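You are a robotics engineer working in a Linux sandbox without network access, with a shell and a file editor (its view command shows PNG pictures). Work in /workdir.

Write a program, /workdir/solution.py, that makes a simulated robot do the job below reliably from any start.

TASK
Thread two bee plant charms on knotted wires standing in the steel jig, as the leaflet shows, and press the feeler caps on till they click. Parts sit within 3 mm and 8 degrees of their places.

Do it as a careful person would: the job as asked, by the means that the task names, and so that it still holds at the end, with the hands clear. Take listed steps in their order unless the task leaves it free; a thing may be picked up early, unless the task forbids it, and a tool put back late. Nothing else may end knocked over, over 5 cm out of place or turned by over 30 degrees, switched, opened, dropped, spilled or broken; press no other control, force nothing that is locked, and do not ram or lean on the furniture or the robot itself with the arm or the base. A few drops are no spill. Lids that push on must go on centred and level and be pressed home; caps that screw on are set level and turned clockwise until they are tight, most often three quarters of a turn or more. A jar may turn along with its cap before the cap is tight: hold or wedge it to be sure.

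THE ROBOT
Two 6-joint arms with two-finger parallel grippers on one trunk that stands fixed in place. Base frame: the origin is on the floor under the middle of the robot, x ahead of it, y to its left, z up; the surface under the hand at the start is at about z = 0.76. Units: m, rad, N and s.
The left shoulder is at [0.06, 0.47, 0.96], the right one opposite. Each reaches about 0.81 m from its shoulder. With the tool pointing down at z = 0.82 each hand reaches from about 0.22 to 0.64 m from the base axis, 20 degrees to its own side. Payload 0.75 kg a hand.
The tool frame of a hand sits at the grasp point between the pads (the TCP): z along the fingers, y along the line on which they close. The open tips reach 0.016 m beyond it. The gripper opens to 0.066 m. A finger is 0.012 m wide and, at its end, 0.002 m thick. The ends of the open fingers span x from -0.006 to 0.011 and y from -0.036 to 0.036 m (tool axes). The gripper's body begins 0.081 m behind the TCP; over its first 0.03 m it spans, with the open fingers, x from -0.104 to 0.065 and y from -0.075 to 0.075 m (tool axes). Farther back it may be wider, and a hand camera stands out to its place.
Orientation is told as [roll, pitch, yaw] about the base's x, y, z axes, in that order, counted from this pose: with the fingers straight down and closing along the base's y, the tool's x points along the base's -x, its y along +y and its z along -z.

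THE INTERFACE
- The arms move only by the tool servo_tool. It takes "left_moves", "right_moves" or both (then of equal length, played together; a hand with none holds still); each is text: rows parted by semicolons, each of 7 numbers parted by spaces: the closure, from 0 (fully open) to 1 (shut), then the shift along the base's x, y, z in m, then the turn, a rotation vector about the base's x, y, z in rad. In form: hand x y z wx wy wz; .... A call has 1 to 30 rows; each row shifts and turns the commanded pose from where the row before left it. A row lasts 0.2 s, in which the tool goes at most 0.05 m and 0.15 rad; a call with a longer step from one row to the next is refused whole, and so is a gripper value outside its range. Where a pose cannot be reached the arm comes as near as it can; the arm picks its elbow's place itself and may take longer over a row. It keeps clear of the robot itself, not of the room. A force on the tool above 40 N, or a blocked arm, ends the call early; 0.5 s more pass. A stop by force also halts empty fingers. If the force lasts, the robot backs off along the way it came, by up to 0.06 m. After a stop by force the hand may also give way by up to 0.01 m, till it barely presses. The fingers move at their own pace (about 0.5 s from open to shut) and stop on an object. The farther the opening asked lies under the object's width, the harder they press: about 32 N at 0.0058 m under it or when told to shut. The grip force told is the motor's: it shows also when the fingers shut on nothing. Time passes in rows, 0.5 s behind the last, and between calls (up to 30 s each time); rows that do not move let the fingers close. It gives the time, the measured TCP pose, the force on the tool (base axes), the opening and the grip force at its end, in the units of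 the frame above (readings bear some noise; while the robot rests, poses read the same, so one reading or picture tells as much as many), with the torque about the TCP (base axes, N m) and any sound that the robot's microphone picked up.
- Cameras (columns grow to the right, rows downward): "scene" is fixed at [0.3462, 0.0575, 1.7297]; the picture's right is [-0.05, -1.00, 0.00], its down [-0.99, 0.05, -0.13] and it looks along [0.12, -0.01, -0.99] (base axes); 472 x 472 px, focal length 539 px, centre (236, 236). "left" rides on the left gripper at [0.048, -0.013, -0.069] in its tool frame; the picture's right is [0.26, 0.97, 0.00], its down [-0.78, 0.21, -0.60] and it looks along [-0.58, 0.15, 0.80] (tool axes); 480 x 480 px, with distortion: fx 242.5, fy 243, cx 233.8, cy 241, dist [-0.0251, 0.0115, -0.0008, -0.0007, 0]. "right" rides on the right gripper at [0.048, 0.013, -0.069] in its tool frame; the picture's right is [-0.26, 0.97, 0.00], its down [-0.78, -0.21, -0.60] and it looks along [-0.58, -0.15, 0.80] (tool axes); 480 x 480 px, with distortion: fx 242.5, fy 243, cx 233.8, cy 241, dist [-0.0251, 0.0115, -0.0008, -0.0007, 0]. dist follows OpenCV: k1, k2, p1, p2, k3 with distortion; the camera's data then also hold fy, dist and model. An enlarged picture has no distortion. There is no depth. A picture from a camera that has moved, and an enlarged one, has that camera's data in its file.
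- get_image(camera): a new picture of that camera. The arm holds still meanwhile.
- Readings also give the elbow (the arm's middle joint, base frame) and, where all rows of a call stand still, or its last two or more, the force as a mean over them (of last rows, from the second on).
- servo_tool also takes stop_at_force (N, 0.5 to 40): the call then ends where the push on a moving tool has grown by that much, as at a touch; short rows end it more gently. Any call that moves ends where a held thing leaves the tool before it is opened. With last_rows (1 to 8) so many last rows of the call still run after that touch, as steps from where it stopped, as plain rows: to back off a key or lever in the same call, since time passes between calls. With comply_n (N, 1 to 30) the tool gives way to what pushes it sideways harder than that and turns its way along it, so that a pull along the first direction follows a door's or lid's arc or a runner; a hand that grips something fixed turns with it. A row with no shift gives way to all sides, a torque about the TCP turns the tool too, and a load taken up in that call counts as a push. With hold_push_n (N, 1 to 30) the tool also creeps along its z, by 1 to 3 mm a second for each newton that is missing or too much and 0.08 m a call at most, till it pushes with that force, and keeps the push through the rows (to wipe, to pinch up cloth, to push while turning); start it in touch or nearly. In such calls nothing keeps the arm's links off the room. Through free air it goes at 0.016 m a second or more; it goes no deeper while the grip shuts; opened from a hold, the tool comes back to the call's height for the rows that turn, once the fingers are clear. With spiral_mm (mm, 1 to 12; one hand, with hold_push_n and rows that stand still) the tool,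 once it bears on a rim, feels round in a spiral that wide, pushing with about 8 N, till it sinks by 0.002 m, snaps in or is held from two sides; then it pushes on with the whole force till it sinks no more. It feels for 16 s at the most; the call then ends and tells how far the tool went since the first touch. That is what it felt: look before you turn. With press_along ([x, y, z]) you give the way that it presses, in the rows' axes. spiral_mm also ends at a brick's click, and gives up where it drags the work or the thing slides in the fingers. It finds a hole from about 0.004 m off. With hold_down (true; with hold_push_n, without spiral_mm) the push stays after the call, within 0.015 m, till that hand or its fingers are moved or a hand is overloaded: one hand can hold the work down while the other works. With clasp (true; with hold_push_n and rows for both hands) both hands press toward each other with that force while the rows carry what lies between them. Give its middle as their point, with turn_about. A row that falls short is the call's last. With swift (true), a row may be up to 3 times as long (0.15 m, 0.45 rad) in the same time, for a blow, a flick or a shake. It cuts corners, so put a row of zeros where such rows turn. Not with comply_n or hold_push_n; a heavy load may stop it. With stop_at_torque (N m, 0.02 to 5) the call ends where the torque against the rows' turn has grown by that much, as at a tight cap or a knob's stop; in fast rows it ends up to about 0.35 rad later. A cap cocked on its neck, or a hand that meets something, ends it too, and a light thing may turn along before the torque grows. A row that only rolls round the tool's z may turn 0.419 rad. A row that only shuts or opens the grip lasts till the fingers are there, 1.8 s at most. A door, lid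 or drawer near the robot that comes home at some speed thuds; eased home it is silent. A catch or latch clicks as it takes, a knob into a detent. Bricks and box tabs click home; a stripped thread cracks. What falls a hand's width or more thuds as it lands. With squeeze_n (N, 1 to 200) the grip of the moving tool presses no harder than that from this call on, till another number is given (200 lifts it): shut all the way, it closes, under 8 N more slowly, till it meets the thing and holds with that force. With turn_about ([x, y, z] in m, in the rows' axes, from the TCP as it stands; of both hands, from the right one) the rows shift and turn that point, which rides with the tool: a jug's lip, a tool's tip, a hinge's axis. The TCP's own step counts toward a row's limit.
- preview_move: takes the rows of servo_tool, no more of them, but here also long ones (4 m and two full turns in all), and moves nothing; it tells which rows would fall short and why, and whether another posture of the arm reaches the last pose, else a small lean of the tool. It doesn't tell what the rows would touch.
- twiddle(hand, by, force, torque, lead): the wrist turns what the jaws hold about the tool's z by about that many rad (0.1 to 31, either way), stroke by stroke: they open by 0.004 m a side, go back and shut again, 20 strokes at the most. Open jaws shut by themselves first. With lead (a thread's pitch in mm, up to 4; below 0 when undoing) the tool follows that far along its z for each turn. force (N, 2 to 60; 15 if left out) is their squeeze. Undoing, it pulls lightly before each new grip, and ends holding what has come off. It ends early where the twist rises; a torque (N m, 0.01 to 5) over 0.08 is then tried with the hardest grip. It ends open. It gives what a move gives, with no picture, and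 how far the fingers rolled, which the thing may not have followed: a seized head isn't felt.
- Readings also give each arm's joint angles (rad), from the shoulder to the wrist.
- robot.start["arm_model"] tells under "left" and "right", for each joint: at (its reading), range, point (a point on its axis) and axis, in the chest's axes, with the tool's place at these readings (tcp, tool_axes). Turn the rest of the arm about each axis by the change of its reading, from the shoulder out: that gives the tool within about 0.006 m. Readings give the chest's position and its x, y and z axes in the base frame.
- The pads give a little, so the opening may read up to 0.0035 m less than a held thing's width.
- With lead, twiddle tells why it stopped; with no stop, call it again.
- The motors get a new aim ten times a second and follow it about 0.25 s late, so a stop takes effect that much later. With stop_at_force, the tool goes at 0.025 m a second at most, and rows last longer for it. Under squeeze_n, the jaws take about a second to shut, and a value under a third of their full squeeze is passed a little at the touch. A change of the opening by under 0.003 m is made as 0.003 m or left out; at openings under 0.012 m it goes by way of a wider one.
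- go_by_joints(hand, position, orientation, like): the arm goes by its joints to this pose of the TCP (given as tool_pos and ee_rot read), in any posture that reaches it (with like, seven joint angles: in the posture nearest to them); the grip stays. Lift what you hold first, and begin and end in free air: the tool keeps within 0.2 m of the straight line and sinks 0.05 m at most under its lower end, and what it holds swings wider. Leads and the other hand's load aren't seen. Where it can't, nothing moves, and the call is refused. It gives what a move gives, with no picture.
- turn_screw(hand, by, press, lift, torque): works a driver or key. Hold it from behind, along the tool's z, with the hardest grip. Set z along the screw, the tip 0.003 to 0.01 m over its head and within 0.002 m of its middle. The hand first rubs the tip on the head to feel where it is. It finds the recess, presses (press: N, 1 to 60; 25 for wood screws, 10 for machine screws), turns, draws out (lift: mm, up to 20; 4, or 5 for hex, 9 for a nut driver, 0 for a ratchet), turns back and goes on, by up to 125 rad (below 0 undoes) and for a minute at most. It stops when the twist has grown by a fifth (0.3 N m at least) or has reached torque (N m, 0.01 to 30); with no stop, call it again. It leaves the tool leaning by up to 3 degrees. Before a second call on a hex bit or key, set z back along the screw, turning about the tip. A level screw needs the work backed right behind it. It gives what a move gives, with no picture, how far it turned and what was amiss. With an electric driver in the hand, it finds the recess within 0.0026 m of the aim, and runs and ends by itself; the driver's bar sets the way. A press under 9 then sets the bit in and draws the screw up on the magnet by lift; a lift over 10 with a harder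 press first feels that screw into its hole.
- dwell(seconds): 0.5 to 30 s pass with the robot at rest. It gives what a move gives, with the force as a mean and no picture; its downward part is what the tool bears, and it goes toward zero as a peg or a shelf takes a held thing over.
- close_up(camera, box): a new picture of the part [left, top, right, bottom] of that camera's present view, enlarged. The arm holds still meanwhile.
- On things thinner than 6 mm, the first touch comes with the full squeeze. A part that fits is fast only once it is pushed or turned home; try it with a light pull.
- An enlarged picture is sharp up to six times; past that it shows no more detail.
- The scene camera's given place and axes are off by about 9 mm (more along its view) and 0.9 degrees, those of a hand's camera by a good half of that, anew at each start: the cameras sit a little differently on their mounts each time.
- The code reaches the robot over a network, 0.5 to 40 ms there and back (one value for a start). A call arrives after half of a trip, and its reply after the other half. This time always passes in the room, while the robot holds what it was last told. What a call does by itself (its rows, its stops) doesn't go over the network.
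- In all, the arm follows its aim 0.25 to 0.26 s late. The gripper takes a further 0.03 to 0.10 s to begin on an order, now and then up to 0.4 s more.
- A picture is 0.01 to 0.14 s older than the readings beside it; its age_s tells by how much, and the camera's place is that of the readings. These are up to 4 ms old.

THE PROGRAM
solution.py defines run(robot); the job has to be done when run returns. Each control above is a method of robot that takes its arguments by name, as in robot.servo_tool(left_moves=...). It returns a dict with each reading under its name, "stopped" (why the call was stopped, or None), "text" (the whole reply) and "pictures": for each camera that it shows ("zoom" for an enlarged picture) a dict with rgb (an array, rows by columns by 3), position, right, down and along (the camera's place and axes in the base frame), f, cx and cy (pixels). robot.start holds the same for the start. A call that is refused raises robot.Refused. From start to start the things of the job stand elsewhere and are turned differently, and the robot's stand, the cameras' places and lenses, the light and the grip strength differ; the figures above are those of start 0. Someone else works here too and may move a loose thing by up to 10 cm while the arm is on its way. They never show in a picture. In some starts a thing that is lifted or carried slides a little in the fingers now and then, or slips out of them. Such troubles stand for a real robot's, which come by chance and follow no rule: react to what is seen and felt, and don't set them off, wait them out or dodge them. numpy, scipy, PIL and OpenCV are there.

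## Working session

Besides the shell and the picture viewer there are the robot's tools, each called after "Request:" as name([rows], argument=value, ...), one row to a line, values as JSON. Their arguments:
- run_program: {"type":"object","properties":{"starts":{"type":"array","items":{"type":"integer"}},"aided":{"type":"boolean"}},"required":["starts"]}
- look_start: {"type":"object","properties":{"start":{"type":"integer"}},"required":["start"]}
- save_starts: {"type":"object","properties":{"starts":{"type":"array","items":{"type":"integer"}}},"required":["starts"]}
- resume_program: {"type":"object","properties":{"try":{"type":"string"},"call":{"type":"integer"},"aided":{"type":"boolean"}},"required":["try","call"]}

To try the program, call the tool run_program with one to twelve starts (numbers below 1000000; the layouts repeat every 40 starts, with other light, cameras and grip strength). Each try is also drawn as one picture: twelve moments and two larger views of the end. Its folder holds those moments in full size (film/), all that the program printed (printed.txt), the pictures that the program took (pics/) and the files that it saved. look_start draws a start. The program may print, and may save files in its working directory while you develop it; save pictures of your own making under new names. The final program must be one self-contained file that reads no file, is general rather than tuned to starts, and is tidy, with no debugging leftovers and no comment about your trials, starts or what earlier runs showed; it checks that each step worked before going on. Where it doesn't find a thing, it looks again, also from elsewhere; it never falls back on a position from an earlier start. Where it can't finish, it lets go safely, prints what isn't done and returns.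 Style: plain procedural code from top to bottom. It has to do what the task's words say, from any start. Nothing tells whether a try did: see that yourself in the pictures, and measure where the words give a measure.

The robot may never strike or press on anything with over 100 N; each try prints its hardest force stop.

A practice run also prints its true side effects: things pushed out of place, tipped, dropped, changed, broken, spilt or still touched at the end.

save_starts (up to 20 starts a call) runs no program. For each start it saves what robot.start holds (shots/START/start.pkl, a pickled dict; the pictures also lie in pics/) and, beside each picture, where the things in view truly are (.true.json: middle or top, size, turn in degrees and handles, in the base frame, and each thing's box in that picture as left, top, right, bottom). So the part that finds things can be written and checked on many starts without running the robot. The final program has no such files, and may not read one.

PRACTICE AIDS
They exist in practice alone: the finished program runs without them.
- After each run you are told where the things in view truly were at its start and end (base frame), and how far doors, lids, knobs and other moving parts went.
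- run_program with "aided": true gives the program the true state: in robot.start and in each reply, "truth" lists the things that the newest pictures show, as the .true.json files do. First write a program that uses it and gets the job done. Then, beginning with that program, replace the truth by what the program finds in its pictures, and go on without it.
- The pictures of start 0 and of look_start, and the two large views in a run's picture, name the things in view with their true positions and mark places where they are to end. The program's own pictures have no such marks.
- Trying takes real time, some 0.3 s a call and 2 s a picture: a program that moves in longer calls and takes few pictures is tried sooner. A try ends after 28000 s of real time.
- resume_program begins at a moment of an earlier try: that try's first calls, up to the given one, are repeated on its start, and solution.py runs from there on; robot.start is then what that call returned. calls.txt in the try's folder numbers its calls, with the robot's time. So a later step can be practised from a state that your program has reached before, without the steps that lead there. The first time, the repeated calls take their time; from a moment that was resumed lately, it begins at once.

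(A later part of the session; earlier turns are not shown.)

```bash
cd /workdir; cat src/50_handle.py; 
```

```text
# ---------------------------------------------------------------- taking parts, laying them down and pushing them

def move_off(hand, way, careful):
    """Shifts the tool along a way, the first part of it in small steps."""
    start = tool_pose(hand)
    if pushed(hand, 4):
        relax(hand)
    glide(hand, PAD, carry(start, PAD) + careful * unit(way), 4, 2, way)
    straight(hand, shift(way) @ start)


def withdraw(hand):
    """Takes the fingers away from what lies between them, along the freest line."""
    tool, steps = tool_pose(hand), np.array([2.0, 4, 7, 10, 14, 19, 25, 32, 42])
    ways = unit(np.vstack([UP, RNG.normal(0, 0.5, (200, 3)) + unit(UP - tool[:3, 2])]))
    joints = joints_for(hand, shift(ways[:, None] * steps[:, None]) @ tool)
    room, usable = np.full(joints.shape[:2], -3.0), ~np.isnan(joints[..., 0])
    if usable.any():
        room[usable] = clearance(hand, joints[usable], ARM[hand]["opening"], obstacles(hand, anywhere=0))
    best = (np.exp(-room / 2).sum(1) - 0.2 * ways[:, 2]).argmin()
    log("  withdraw", ways[best], room[best])  #DEV
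    move_off(hand, steps[-1] * ways[best], 14)


def let_go(hand, rest):
    """Opens the fingers and withdraws them from a part that then comes to a resting pose."""
    arm, thing = ARM[hand], ARM[hand]["held"]
    if pushed(hand, 3):
        relax(hand)
    arm["held"] = None
    set_fingers(hand, arm["opening"] + (12 if 14 < arm["opening"] < 30 else 9))
    if thing:
        thing.update(pose=rest, doubt=0)
    withdraw(hand)


def own_view(hand, thing):
    """A picture of a thing at the fingers, from the camera that rides with them."""
    return look(hand, middle_of(thing), span_of(thing), 0.02)


def still_there(hand, thing, reach):
    """Corrects the pose of a thing by the camera of the hand that reaches for it. False if it has moved."""
    fit = refit(thing, [own_view(hand, thing)], reach, 0.03)
    if believed(fit, 8):
        sight = unit(middle_of(thing) - camera_pose(hand)[:3, 3])
        thing["pose"] = shift(sight * ((middle_of(thing) - middle_of(dict(thing, pose=fit["pose"]))) @ sight)) @ fit["pose"]
    return borne_out(fit, 0.48)


def reach_for(hand, thing, grip):
    """Brings the open fingers around a thing. False if it has moved or they don't get there."""
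    def tool(height):
        return shift(height * away) @ thing["pose"] @ inverse(grip)

    away = unit((thing["pose"] @ inverse(grip))[:3, 2] * [-1, -1, -0.5]) if thing["kind"] == "wire" else UP
    if not travel(hand, joints_for(hand, tool(lifts_of(thing)[-1]))) or not still_there(hand, thing, 2.5):
        return False
    straight(hand, tool(lifts_of(thing)[-1] - 15))
    for allowed in (1.4, 1.8, 2.4):
        glide(hand, PAD, carry(tool(9), PAD), 4, 2, -away)
        if not still_there(hand, thing, 1.5):
            return False
        glide(hand, PAD, carry(tool(0), PAD), 3, 0.8, -away)
        miss = carry(inverse(tool_pose(hand)) @ tool(0), PAD) - PAD
        log("  at grip", miss, STATE["reply"][hand + "_force"])  #DEV
        if length(miss) < allowed:
            return True
        if pushed(hand, 4):
            relax(hand)
        glide(hand, PAD, carry(tool(15), PAD), 4, 2, away)
    return False


def grasp(hand, thing, picks, number):
    """Shuts the fingers on a thing with one of the grips that were weighed for it. False if they don't hold it."""
    kind, arm = thing["kind"], ARM[hand]
    grip, opening = picks[hand][1][number], picks[hand][2][number]
    log("grasp", kind, hand, show(thing["pose"]), "width", GRIPS[kind]["width"][number], "open", opening, "cost", picks[hand][0][number].round(1), "tool z", (thing["pose"] @ inverse(grip))[:3, 2], "x", (thing["pose"] @ inverse(grip))[:3, 0])  #DEV
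    park(OTHER[hand])
    shape_fingers(hand, opening)
    if reach_for(hand, thing, grip):
        set_fingers(hand, 0, dict(wings=12, cap=200).get(kind, 15))
        log("  shut", arm["opening"], STATE["reply"][hand + "_finger_force"])  #DEV
        if -4 < arm["opening"] - GRIPS[kind]["width"][number] < 2.5:
            held = inverse(tool_pose(hand)) @ thing["pose"]
            held[1, 3] = grip[1, 3]
            thing.update(grip=held, width=arm["opening"], free=GRIPS[kind]["free"][number])
            arm["held"] = thing
            return True
        set_fingers(hand, opening)
    if length(carry(tool_pose(hand), PAD) - middle_of(thing)) < 60:
        withdraw(hand)
    thing.update(doubt=6, failed=thing.get("failed", []) + [thing["pose"] @ inverse(grip)])
    return False


def take(hand, thing, picks, number):
    """Picks a loose part up. False if it isn't in the hand afterwards."""
    place = thing["pose"]
    if not grasp(hand, thing, picks, number):
        return False
    move_off(hand, lifts_of(thing)[-1] * UP, 28 if thing["kind"] == "wire" else 12)
    if not ARM[hand]["held"]:
        STATE["things"].append(dict(thing, pose=place, doubt=6, failed=thing.get("failed", []) + [tool_pose(hand)]))
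    return ARM[hand]["held"] is thing


def regard_as(hand, pose):
    """Takes the held part to be at a world pose."""
    ARM[hand]["held"].update(pose=pose, grip=inverse(tool_pose(hand)) @ pose)


def hold_out(hand, thing):
    """Holds a part out between the arms: a wire upright, a bead with its mouth toward the other hand."""
    wanted = -UP if thing["kind"] == "wire" else unit([-0.3, -SIDE[hand], 0.3])
    tools = frame(Rotation.from_quat(RNG.normal(size=(3000, 4))).as_matrix(), [-70, ARM[hand]["base"][1, 3], 200]) @ shift(-PAD)
    joints = joints_for(hand, tools)
    cost = 0.3 * effort(hand, joints) + 4 * (tools @ thing["grip"])[:, :3, 2] @ wanted + SIDE[hand] * tools[:, 1, 2]
    return any(travel(hand, joints[choice]) for choice in np.argsort(cost)[:16:4])


def watching_span(thing):
    """How wide a picture has to be to show a held part and the fingers."""
    return max(span_of(thing) + 14, thing["width"] + 45, 56)


def study(hand, thing):
    """Finds exactly how a part sits in the fingers, with the cameras of both hands. False if that stays in doubt."""
    kind, views = thing["kind"], []
    if not (park(OTHER[hand]) and hold_out(hand, thing) and ARM[hand]["held"]):
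        return False
    elevations, facing = ((-20, 35), np.zeros(3)) if kind == "wire" else ((-30, 75), -2 * thing["pose"][:3, 2])
    for _ in range(2):
        eyes = [camera_pose(hand)[:3, 3], carry(tool_pose(hand), -100 * UP)] + eyes_of(views)
        views += [aligned(view, hand) for view in look_from_elsewhere(OTHER[hand], thing, eyes, elevations, facing, watching_span(thing))]
    views.append(own_view(hand, thing))
    if not ARM[hand]["held"]:
        return False
    pivot, fits = tool_pose(hand) @ shift(PAD), []
    for pitch in np.radians([0, 25, -25, 50, -50, 75, -75, 100, -100]):
        pose = pivot @ spin(1, pitch) @ inverse(pivot) @ thing["pose"]
        for flip in (0, np.pi)[:1 + (kind == "head")]:
            fits.append(refit(thing, views, 3, 0.25, pose @ spin(0, flip)))
        fit = best_fit(fits)
        if believed(fit, 40) and borne_out(fit, 0.5):
            break
    log("  studied", show(fit["pose"]), twist_between(thing["grip"], inverse(tool_pose(hand)) @ fit["pose"]) * [57, 57, 57, 1, 1, 1], fit["scores"], round(fit["evidence"]), fit["pieces"].round())  #DEV
    if believed(fit, 40):
        regard_as(hand, fit["pose"])
    return believed(fit, 40) and len(views) > 1


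def lay_down(hand, hole):
    """Lays the held part on a free spot, turned so that it is easily taken again and threaded at a hole."""
    thing = ARM[hand]["held"]
    plan, turns = plan_relays(thing, hole), spin(2, TURNS[:None if thing["kind"] in ROUND else 1])
    as_held = pointing(np.zeros(3), np.arange(-90, 91, 15), 25) @ thing["grip"]
    as_held[:, :3, 3] = (1 - min(load_balls(thing["kind"], frame(as_held[0, :3, :3])) @ [0, 0, 1, -1])) * UP
    poses = np.vstack([(plan["poses"][:, None] @ turns).reshape(-1, 4, 4), as_held, shift(3 * UP) @ as_held])
    onward = np.repeat(np.minimum(plan["from_rest"], 20), len(turns), 1)
    onward = np.pad(onward, ((0, 0), (0, 2 * len(as_held))), constant_values=25)
    rests, _, costs = lay_costs(hand, thing, plan["spots"], poses, present_grip(thing), np.where(onward[0] < 25, 0.35, 1)[:, None], 2.7)
    costs = costs + onward[:, rests] + 3 * np.abs((poses[rests] @ inverse(thing["grip"]))[:, 2, 1])
    park(OTHER[hand])
    for choice in np.argsort(costs, None)[:24:3]:
        spot, number = np.unravel_index(choice, costs.shape)
        rest = shift(plan["spots"][spot]) @ poses[rests[number]]
        log("lay down", show(rest), costs[spot, number].round(1))  #DEV
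        if np.isfinite(costs[spot, number]) and travel(hand, joints_for(hand, shift(35 * UP) @ rest @ inverse(thing["grip"]))):
            straight(hand, shift(14 * UP) @ rest @ inverse(thing["grip"]))
            glide(hand, thing["grip"][:3, 3], rest[:3, 3] - 0.8 * UP, 3, 0.7, -UP)
            log("  laid", show(thing["pose"]), STATE["reply"][hand + "_force"])  #DEV
            let_go(hand, rest)
            thing.update(doubt=6, failed=[])
            break
    return not ARM[hand]["held"]


def pushed_poses(thing, tools, ways, stroke):
    """Where strokes of the shut fingers along level ways would leave a part."""
    balls, fingers = SHAPES[thing["kind"]]["balls"], np.array(finger_balls(0))[:42]
    poses, rows = np.tile(thing["pose"], (len(tools), 1, 1)), np.arange(len(tools))
    gyration = np.mean(length(balls[:, :3]) ** 2) + 20
    for step in np.arange(1, stroke + 1):
        centres = carry(poses, balls[:, :3])
        apart = centres[:, :, None] - carry(shift(step * ways) @ tools, fingers[:, :3])[:, None]
        depth = (balls[:, 3:] + fingers[:, 3] - length(apart)).reshape(len(tools), -1)
        touched, finger = np.divmod(depth.argmax(1), len(fingers))
        normal = unit(unit(apart[rows, touched, finger] * [1, 1, 0]) + 0.3 * ways)
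        lever = np.cross(centres[rows, touched] - poses[:, :3, 3], normal)[:, 2]
        slide = np.maximum(depth.max(1), 0) / (1 + lever ** 2 / gyration)
        poses = frame(spin(2, slide * lever / gyration)[:, :3, :3] @ poses[:, :3, :3], poses[:, :3, 3] + slide[:, None] * normal)
    return poses


def plan_pushes(hand, thing, others, stroke, count=12000):
    """Random strokes of the shut fingers that would bring a part into the open: cost, tool at the start, way, and its new pose."""
    balls, draw = load_balls(thing["kind"], thing["pose"]), lambda low, high: RNG.uniform(low, high, count)
    floor = MAT_TOP * (np.abs(thing["pose"][:2, 3]) < BOARD).all()
    ways, aims = spin(2, draw(-np.pi, np.pi))[:, :3, 0], balls[RNG.integers(len(balls), size=count)]
    starts = aims[:, :3] - ways * (aims[:, 3] + draw(2, 9))[:, None] + RNG.normal(0, 3, (count, 3))
    starts[:, 2] = floor + draw(1.5, 5)
    tools = pointing(starts, draw(-130, 70) * SIDE[hand], draw(0, 50), draw(-180, 180)) @ shift([-PAD[0], 0, -TIP])
    costs, things = np.zeros(count), surroundings(others)
    for run, lifts, around in ((0, lifts_of(thing), np.vstack([things, thing_boxes(thing)])), (stroke / 2, (0,), things), (stroke, (0, 12, 35), things)):
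        usable = np.isfinite(costs)
        costs[usable] += reach_cost(hand, shift(run * ways[usable]) @ tools[usable], np.zeros(usable.sum()), around, lifts) / 2
    best = np.argsort(costs)[:min(400, np.isfinite(costs).sum())]
    if len(best) == 0:
        return []
    poses = pushed_poses(thing, tools[best], ways[best], stroke)
    walls = np.delete(things, [0, 1][:1 + (floor > 0)], 0)
    before = gaps(balls[:, :3], balls[:, 3], walls, 18)
    room = gaps(carry(poses, SHAPES[thing["kind"]]["balls"][:, :3]), balls[:, 3], walls, 18)
    moved = length(carry(inverse(thing["pose"]) @ poses, SHAPES[thing["kind"]]["balls"][:, :3]) - SHAPES[thing["kind"]]["balls"][:, :3]).mean(1)
    usable = (room.min(1) > min(before.min(), 0) - 1.5) & (moved > 3)
    costs = costs[best] - 0.4 * (room.mean(1) - before.mean()) - 0.05 * moved
    return [(costs[k], hand, tools[best[k]], ways[best[k]] * stroke, poses[k]) for k in np.argsort(costs) if usable[k]]


def least_pick_cost(thing, others):
    return min(pick_cost(hand, thing, others)[0].min() for hand in HANDS)


def choose_push(thing):
    """The stroke after which a part is most easily taken; None if there is none."""
    others, unlike = all_but(thing), []
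    for push in sorted((push for hand in HANDS for stroke in (12, 24) for push in plan_pushes(hand, thing, others, stroke)), key=lambda push: push[0]):
        if len(unlike) < 6 and all(np.abs((push[4] - other[4])[:3] * [20, 20, 20, 1]).max() > 6 for other in unlike):
            unlike.append(push)
    return min(unlike, key=lambda push: push[0] + min(least_pick_cost(dict(thing, pose=push[4]), others), 6), default=None)


def push_free(thing):
    """Pushes a part that no grip reaches a little way into the open. False if that can't be done either."""
    push = choose_push(thing)
    if push is None:
        return False
    _, hand, tool, way, pose = push
    log("push", thing["kind"], hand, show(thing["pose"]), "->", show(pose), "from", carry(tool, PAD), "way", way, "tool z", tool[:3, 2], "y", tool[:3, 1], round(push[0], 1))  #DEV
    park(OTHER[hand])
    shape_fingers(hand, 0, 15)
    grip, tip = inverse(tool) @ thing["pose"], np.array([PAD[0], 0, TIP])
    if reach_for(hand, thing, grip):
        glide(hand, tip, carry(thing["pose"] @ inverse(grip), tip) + way, 3, 1.5, way)
        log("  pushed to", carry(tool_pose(hand), tip), STATE["reply"][hand + "_force"])  #DEV
        thing["pose"] = pose
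    withdraw(hand)
    thing["doubt"] = 10
    return True
```

```bash
cd /workdir; cat src/55_thread.py src/60_run.py src/dev_hooks.py src/dev_run.py
```

```text
# ---------------------------------------------------------------- threading and pressing

def mouth_of(kind):
    """The point of a part that goes first: the wire's lower end, or the mouth of a bead's hole."""
    return (-WIRE if kind == "wire" else PROFILES[kind][0][0]) * UP


def entrance(hole):
    """Where the next part goes in: the top of the wire, or else the hole of the jig."""
    return stack(hole)[0]["pose"][:3, 3] if stack(hole) else carry(STATE["jig"], [0, HOLES[hole], JIG_TOP])


def over(thing, hole, turn, height):
    """The tool pose that holds a part upright with its mouth at a height over the entrance."""
    pose = frame(seat(thing["kind"], hole, turn)[:3, :3], entrance(hole) + height * UP - mouth_of(thing["kind"]))
    return pose @ inverse(thing["grip"])


def watch(hand, thing, hole, turn):
    """Brings the free hand's camera to where it sees the entrance from across the holding hand's line of sight."""
    def dislike(sides):
        level = unit(sides[:, :2])
        wires_in_line = np.exp(-(level @ STATE["jig"][:2, 0] / 0.3) ** 2)
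        return 3 * (level @ own) ** 2 + 2 * sides[:, 2] ** 2 + (1 if into_jig else 8) * wires_in_line

    at, lowest = entrance(hole), SEATS[thing["kind"]] + DROPS[thing["kind"]] + mouth_of(thing["kind"])[2] - entrance(hole)[2]
    postures = [joints_for(hand, over(thing, hole, turn, height)) for height in np.linspace(lowest, 20, 4)[:3]]
    ARM[hand]["sweep"] = [joints for joints in postures if not np.isnan(joints[0])]
    own, into_jig = unit((camera_pose(hand)[:3, 3] - at)[:2]), thing["kind"] == "wire"
    marks = at + np.outer([1, 4, 10, 20, 30, 45] if into_jig else [-12, -6, -3, 0, 3, 10, 17, 22], UP)
    placed = place_camera(OTHER[hand], marks, 50, (120, 330), (10, 55) if into_jig else (-10, 50), dislike, [thing])
    ARM[hand]["sweep"] = []
    return placed


def locate_entrance(hole, views, reach):
    """Finds the jig, or the wire at a hole, in views that are taken as exact. False if one of them doesn't show it."""
    views, standing = [dict(view, slack=0.1) for view in views], stack(hole)
    if not standing:
        fit = fit_jig(views, reach)
        if shown_by_all(fit, 20):
            STATE["jig"] = fit["pose"]
        return shown_by_all(fit, 20)
    seen = False
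    if standing[-1]["kind"] in ("wings", "head"):
        fit = refit(standing[-1], views, reach, 0.05)
        if shown_by_all(fit, 12):
            STATE["jig"] = shift((fit["pose"][2, 3] - standing[-1]["pose"][2, 3]) * UP) @ STATE["jig"]
            lean_through(hole, fit["pose"][:3, 3])
            seen, reach = True, 1.2
    fit = fit_wire(standing[0], views, reach)
    if shown_by_all(fit, 8):
        lean_through(hole, fit["pose"][:3, 3])
    return seen or shown_by_all(fit, 8)


def measure(hand, thing, hole, reach):
    """Looks with both hands whether the held part has slid, and where the entrance is. False if that isn't seen."""
    if not ARM[hand]["held"]:
        return False
    kind, span = thing["kind"], watching_span(thing) + 25 * (thing["kind"] == "wire")
    at = (entrance(hole) + middle_of(thing)) / 2 - 6 * UP
    views = [look(hand, at, span, 0.02), aligned(look(OTHER[hand], at, span), hand)]
    kept = refine(kind, thing["pose"], views, (1e-3,) * 3 + (0.02,) * 3, [thing], (0.8, 0.5, 0.35, 0.35))
    fit = refit(thing, views, 2.5, 0.15)
    log("  kept", kept["scores"], round(kept["evidence"]), kept["offsets"][1])  #DEV
    if believed(fit, 20) and fit["evidence"] > 1.15 * kept["evidence"] + 3:
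        log("  SLID")  #DEV
        regard_as(hand, fit["pose"])
    else:
        fit = kept
    if fit["scores"][1] > SURE:
        views[1] = dict(views[1], centre=views[1]["centre"] + fit["offsets"][1] * scale_at(views[1], at))
    return locate_entrance(hole, views, reach) and fit["score"] > 0.5


def enter(hand, thing, hole, turn):
    """Brings the held part's mouth down through the entrance, anew each time that it comes to bear on something."""
    mouth = mouth_of(thing["kind"])
    for attempt in range(4):
        if not measure(hand, thing, hole, 6):
            break
        straight(hand, over(thing, hole, turn, 14))
        glide(hand, carry(thing["grip"], mouth), entrance(hole) + 6 * UP, 3, 1.5, -UP)
        if measure(hand, thing, hole, 3):
            aside = spin(2, RNG.uniform(0, 7))[:3, 0] * 0.5 * (attempt > 1)
            glide(hand, carry(thing["grip"], mouth), entrance(hole) + aside - 5 * UP, 2.5, 1.2, -UP)
            seen = measure(hand, thing, hole, 4)
            place = carry(thing["pose"], mouth) - entrance(hole)
            log("  in", seen, place, STATE["reply"][hand + "_force"])  #DEV
            if clicked() or (seen and place[2] < -2.8 and length(place[:2]) < 1.8):
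                return True
        height = (carry(thing["pose"], mouth) - entrance(hole))[2]
        move_off(hand, (18 - height) * UP, max(6 - height, 3))
    return False


def clicked():
    return "snap" in STATE["heard"] or "click" in STATE["heard"]


def press(hand, tip, lowest):
    """Presses a tool point straight down, ever harder, until there is a click or it has come down to a height."""
    arm, start = ARM[hand], carry(tool_pose(hand), tip)
    for _ in range(16):
        place, per_joint = tip_slopes(hand, tip)
        log("   press", place, STATE["reply"][hand + "_force"], STATE["heard"])  #DEV
        if clicked() or place[2] < lowest or STATE["reply"][hand + "_force"][2] > 28:
            break
        back = arm["base"][:3, :3].T @ (start - place) * [0.6, 0.6, 0]
        aim = arm["aim"] + per_joint @ (-2.2 * UP) / STIFFNESS + np.linalg.solve(jacobian(hand, arm["aim"]), np.r_[0, 0, 0, back])
        if not send_aims(hand, np.linspace(arm["aim"], aim, 3)[1:]):
            break
    relax(hand)


def set_home(hand, thing, hole, turn, drop):
    """Takes a held part that is on its wire down to a height over its seat, or presses it on if it is a cap, and lets go."""
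    rest, mouth = seat(thing["kind"], hole, turn), mouth_of(thing["kind"])
    if thing["kind"] != "cap":
        glide(hand, carry(thing["grip"], mouth), carry(rest, mouth) + drop * UP, 5, 1.2)
    elif hole not in STATE["capped"]:
        press(hand, thing["grip"][:3, 3], SEATS["cap"] - 7)
        STATE["capped"] += [hole] * clicked()
    log("  home", show(thing["pose"]), STATE["reply"][hand + "_force"])  #DEV
    let_go(hand, shift((rest[2, 3] - thing["pose"][2, 3]) * UP) @ thing["pose"])


def thread(hand, thing, hole, turn):
    """Threads the held part at a hole, or stands a wire in it. False if the part stays in the hand or isn't there afterwards."""
    STATE["heard"] = ""
    log("thread", thing["kind"], hand, hole, round(np.degrees(turn)), "tool z", over(thing, hole, turn, 20)[:3, 2], "x", over(thing, hole, turn, 20)[:3, 0])  #DEV
    if not (park(OTHER[hand]) and travel(hand, joints_for(hand, over(thing, hole, turn, 20))) and ARM[hand]["held"]):
        return False
    if any(watch(hand, thing, hole, turn) and enter(hand, thing, hole, turn) for _ in range(2) if ARM[hand]["held"]):
        set_home(hand, thing, hole, turn, DROPS[thing["kind"]])
    STATE["jig"] = shift(-STATE["jig"][2, 3] * UP) @ STATE["jig"]
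    lean_through(hole, entrance(hole))
    if not ARM[hand]["held"] and seen_in_place(thing, hole):
        return True
    find_jig()
    if ARM[hand]["held"]:
        return False
    placed = seen_in_place(thing, hole)
    if not placed:
        forget(thing)
    return placed


def wrong_turn(thing):
    """How far a threaded part is turned about the wire from the nearest turn that the leaflet shows."""
    period = 2 * np.pi if thing["kind"] == "head" else np.pi
    return 0 if thing["kind"] in ROUND else (yaw_of(inverse(STATE["jig"]) @ thing["pose"]) + period / 2) % period - period / 2


def fault_of(thing, turn=5.0, height=2.3):
    """What is wrong with a threaded part, given how many degrees and mm it may be off; None if nothing is."""
    high = thing["pose"][2, 3] - SEATS[thing["kind"]]
    if thing["kind"] == "cap" and thing["hole"] not in STATE["capped"]:
        return "has not clicked"
    if abs(np.degrees(wrong_turn(thing))) > turn:
        return "is turned by %.0f degrees" % np.degrees(wrong_turn(thing))
    return "sits %.1f mm too high" % high if high > height else None


def reseat(thing):
    """Takes hold of a threaded part again, sets it right and looks at it."""
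    picks = {hand: pick_cost(hand, thing, all_but(thing)) for hand in HANDS}
    cost, hand, number = best_pick(picks, dict.fromkeys(HANDS, np.where(GRIPS[thing["kind"]]["free"], 0, np.inf)))
    STATE["heard"] = ""
    log("reseat", thing["kind"], fault_of(thing), cost)  #DEV
    if np.isfinite(cost) and grasp(hand, thing, picks, number):
        views, rolls = [own_view(hand, thing)], np.arange(-3, 4) * 0.2  # a part may roll between the closing fingers
        fits = [refit(thing, views, 1, 0.05, thing["pose"] @ spin(2, roll)) for roll in rolls]
        fit = fits[np.argmax([fit["evidence"] for fit in fits] - 10 * np.abs(rolls))]
        if believed(fit, 20):
            regard_as(hand, fit["pose"])
        log("  regripped", show(thing["pose"]))  #DEV
        turn = yaw_of(inverse(STATE["jig"]) @ thing["pose"]) - wrong_turn(thing)
        straight(hand, nudged(thing["pose"], np.r_[-np.clip(wrong_turn(thing), -0.7, 0.7) * UP, 0, 0, 0]) @ inverse(thing["grip"]), 3)
        set_home(hand, thing, thing["hole"], turn, 0.3)
    STATE["things"] = all_but(thing) + [thing]
    thing["doubt"] = 2
    if not inspect(thing) and thing is stack(thing["hole"])[-1]:
        forget(thing)


# ---------------------------------------------------------------- the job

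NAMES = dict(wire="wire", tail="tail bead", body="body bead", collar="collar bead", wings="pair of wings", head="head bead", cap="feeler cap")
AWKWARD = 3.5  # the cost from which a grip is too narrow or strained to count on


def prepare():
    """Calibrates both arms on the board and finds the parts. False if the board isn't seen well enough."""
    views = []
    for hand in HANDS:
        park(OTHER[hand])
        seen = calibrate_arm(hand) or calibrate_arm(hand)
        if not seen:
            return False
        views += seen
    for side in (1, -1):
        for kind, place in (("wire", [*BLOCKS[0], 133.3]), ("tail", [-50, 105, 20.3]), ("collar", [-50, 155, 19.5])):
            STATE["things"].append(dict(kind=kind, pose=shift(np.multiply(place, [1, side, 1])), doubt=2))
    survey(views)
    for kind in missing():
        find_parts(kind)
    return True


def cost_when_due(thing):
    """The cost of taking a loose part at its step, when the wires stand in the jig with the earlier parts on them."""
    earlier = ORDER[:ORDER.index(thing["kind"])]
    stacks = [dict(kind=kind, pose=seat(kind, hole)) for kind in earlier for hole in (0, 1)]
    return least_pick_cost(thing, stacks + [other for other in all_but(thing) if other["kind"] not in earlier])


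def fetch_hemmed_in():
    """Moves those loose parts into the open that would be out of reach once both wires stand in the jig."""
    for kind in ("body", "wings", "head", "cap"):
        for attempt in range(6):
            for thing in find_parts(kind):
                if thing.get("judged") is not thing["pose"]:
                    thing.update(judged=thing["pose"], hemmed=cost_when_due(thing) > AWKWARD, stuck=False)
            hemmed = [thing for thing in parts(kind) if thing["hemmed"] and not thing["stuck"]]
            if not hemmed:
                break
            thing = hemmed[0]
            picks = {hand: pick_cost(hand, thing, all_but(thing)) for hand in HANDS}
            cost, hand, number = best_pick(picks, dict.fromkeys(HANDS, 0))
            log("HEMMED", kind, show(thing["pose"]), cost)  #DEV
            if cost > AWKWARD + attempt and push_free(thing):
                continue
            if not np.isfinite(cost):
                thing["stuck"] = True
            elif take(hand, thing, picks, number):
                study(hand, thing)
                if ARM[hand]["held"] and not lay_down(hand, int(hand == "right")):
                    return False
    for thing in STATE["things"]:
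        thing["stuck"] = False
    return True


def hindrance(wire, hole):
    """How hard the parts that are still hemmed in would be to take with this wire standing at this hole."""
    after = all_but(wire) + [dict(kind="wire", pose=seat("wire", hole))]
    return sum(min(least_pick_cost(thing, [other for other in after if other is not thing]), 10)
               for thing in STATE["things"] if thing.get("hemmed"))


def choose_next(kind, plans):
    """Which loose part of a kind goes to which hole next: cost, hand, grip's number, part, hole, and all grips' costs."""
    options = []
    for thing in parts(kind):
        picks = {hand: pick_cost(hand, thing, all_but(thing)) for hand in HANDS}
        for hole in open_holes(kind):
            if hole not in plans:
                plans[hole] = plan_relays(thing, hole)["from_grip"]
            options.append((*best_pick(picks, plans[hole]), thing, hole, picks))

    def total(option):
        rest = [other[0] for other in options if other[3] is not option[3] and other[4] != option[4]]
        extra = hindrance(option[3], option[4]) if kind == "wire" and rest else 0
        return 1.05 * min(option[0], 40) + min(rest + [20]) + extra

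    log("options", [(round(option[0], 1), option[1], option[3]["pose"][:2, 3].round(), option[4]) for option in options])  #DEV
    return min(options, key=total)


def add_part(kind):
    """Gets one more part of a kind to its place. False if it can't."""
    done, plans = len(parts(kind, True)), {}
    for attempt in range(12):
        if not find_parts(kind) or len(parts(kind, True)) > done:
            break
        cost, hand, number, thing, hole, picks = choose_next(kind, plans)
        narrow = not np.isfinite(cost) or picks[hand][0][number] > AWKWARD + attempt
        if narrow and kind != "wire" and push_free(thing):
            continue
        if not np.isfinite(cost):
            thing["doubt"] = 2
        elif take(hand, thing, picks, number):
            for _ in range(6 if kind == "wire" else 2):
                if not ARM[hand]["held"] or not study(hand, thing):
                    continue
                (cost,), (turn,) = thread_cost(hand, thing, hole, present_grip(thing), 1.5)
                log("direct", cost)  #DEV
                if cost > 4 + attempt + 9 * (kind == "wire") or thread(hand, thing, hole, turn):
                    break
            if ARM[hand]["held"] and (kind == "wire" or not lay_down(hand, hole)):
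                break
        if len(parts(kind, True)) > done:
            break
    return len(parts(kind, True)) > done


def set_right(kind):
    """Corrects the threaded parts of a kind where they don't sit as they should. True if any had to be touched."""
    touched = False
    for _ in range(3):
        for thing in parts(kind, True):
            if fault_of(thing):
                reseat(thing)
                touched = True
    return touched


def assemble():
    """The leaflet's steps in their order, each for both charms. Ends early at a step that can't be done."""
    for kind in ORDER:
        for _ in range(4):
            if len(parts(kind, True)) < 2:
                log("=====", kind, len(parts(kind, True)), round(time.process_time()))  #DEV
                if (kind == "wire" and not fetch_hemmed_in()) or not add_part(kind):
                    return
                set_right(kind)
        if len(parts(kind, True)) < 2:
            return
    for _ in range(3):
        touched = False
        for kind in ("cap", "wings", "head"):
            for thing in parts(kind, True):
                thing["doubt"] = 1
                inspect(thing)
            touched |= set_right(kind)
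        if not touched:
            break


def stand_back():
    """Sets down what a hand still holds and takes both hands clear."""
    for hand in HANDS:
        if ARM[hand]["held"]:
            lay_down(hand, 0)
    for hand in HANDS * 2:
        park(hand)


def report():
    faults = ["%d of 2 are in place: %s" % (len(parts(kind, True)), NAMES[kind]) for kind in ORDER if len(parts(kind, True)) < 2]
    faults += ["a %s %s" % (NAMES[thing["kind"]], fault_of(thing, 8, 3)) for thing in stack(0) + stack(1) if fault_of(thing, 8, 3)]
    print("Not done: " + "; ".join(faults) if faults else "Both charms are threaded and their caps have clicked on.")


def run(robot):
    wake(robot)
    try:
        if prepare():
            assemble()
        else:
            print("The board was not seen well enough to start.")
    except robot.Refused as refusal:
        print("The robot refused a call:", refusal)
    stand_back()
    report()
import pickle, time
np.set_printoptions(precision=2, suppress=True, linewidth=200, legacy="1.25")
TRACE, VIEWS, LOGF = [], [], []
def log(*a):
    LOGF.append("%6.1f v%d " % (STATE["reply"]["clock"] if "reply" in STATE else 0, len(VIEWS)) + " ".join(str(x) for x in a))
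    open("log.txt", "w").write("\n".join(LOGF) + "\n")
def keep(view, **more):
    v = dict(view, slopes=None, rgb=cv2.imencode(".png", np.uint8(view["rgb"]))[1], clock=STATE["reply"]["clock"], **more)
    v["cal"] = {h: {k: ARM[h][k] for k in ("base", "offsets", "mount")} for h in HANDS}
    view["n"] = v["n"] = len(VIEWS)
    VIEWS.append(v)
def dump(**more):
    pickle.dump(dict(views=VIEWS, trace=TRACE, arm=ARM, state={k: v for k, v in STATE.items() if k not in ("robot", "reply")}, **more), open("dump.pkl", "wb"))

def note(hand, reply):
    import re
    if reply["stopped"]: log("STOPPED", hand, reply["stopped"])
    new = set(reply) - STATE.setdefault("keys", set(reply)); STATE["keys"] |= new
    if new: log("KEYS", {k: reply[k] for k in new})
    m = re.findall(r"[^.\n]*(?:click|thud|sound|hear|short)[^.\n]*", reply["text"])
    if m: log("TEXT", m)
def show(pose):
    return "%s yaw %.1f tilt %.1f" % (pose[:3, 3], np.degrees(np.arctan2(pose[1, 0], pose[0, 0])), np.degrees(np.arccos(np.clip(pose[2, 2], -1, 1))))
def mark(views, kind, fit):
    for v, o in zip(views, fit["offsets"]):
        if "n" in v: VIEWS[v["n"]].setdefault("marks", []).append((kind, fit["pose"], o + (v["centre"] - VIEWS[v["n"]]["centre"]) / scale_at(v, fit["pose"][:3, 3]), fit["score"]))
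def realign(view, pose):
    VIEWS[view["n"]]["pose"] = pose
def keep_map(grid, votes):
    STATE["maps"] = STATE.get("maps", 0) + 1
    cv2.imwrite("map%d.png" % STATE["maps"], np.uint8(np.clip(votes[..., [2, 0, 1]] * 300, 0, 255)))
main = run
def run(robot):
    try:
        main(robot)
        for hole in (0, 1):
            for t in stack(hole): log("END", t["kind"], show(t["pose"]))
        log("cpu", time.process_time())
    except Exception:
        import traceback; log(traceback.format_exc()); raise
    finally:
        for t in STATE["things"]: t.pop("views", None)
        dump()
```

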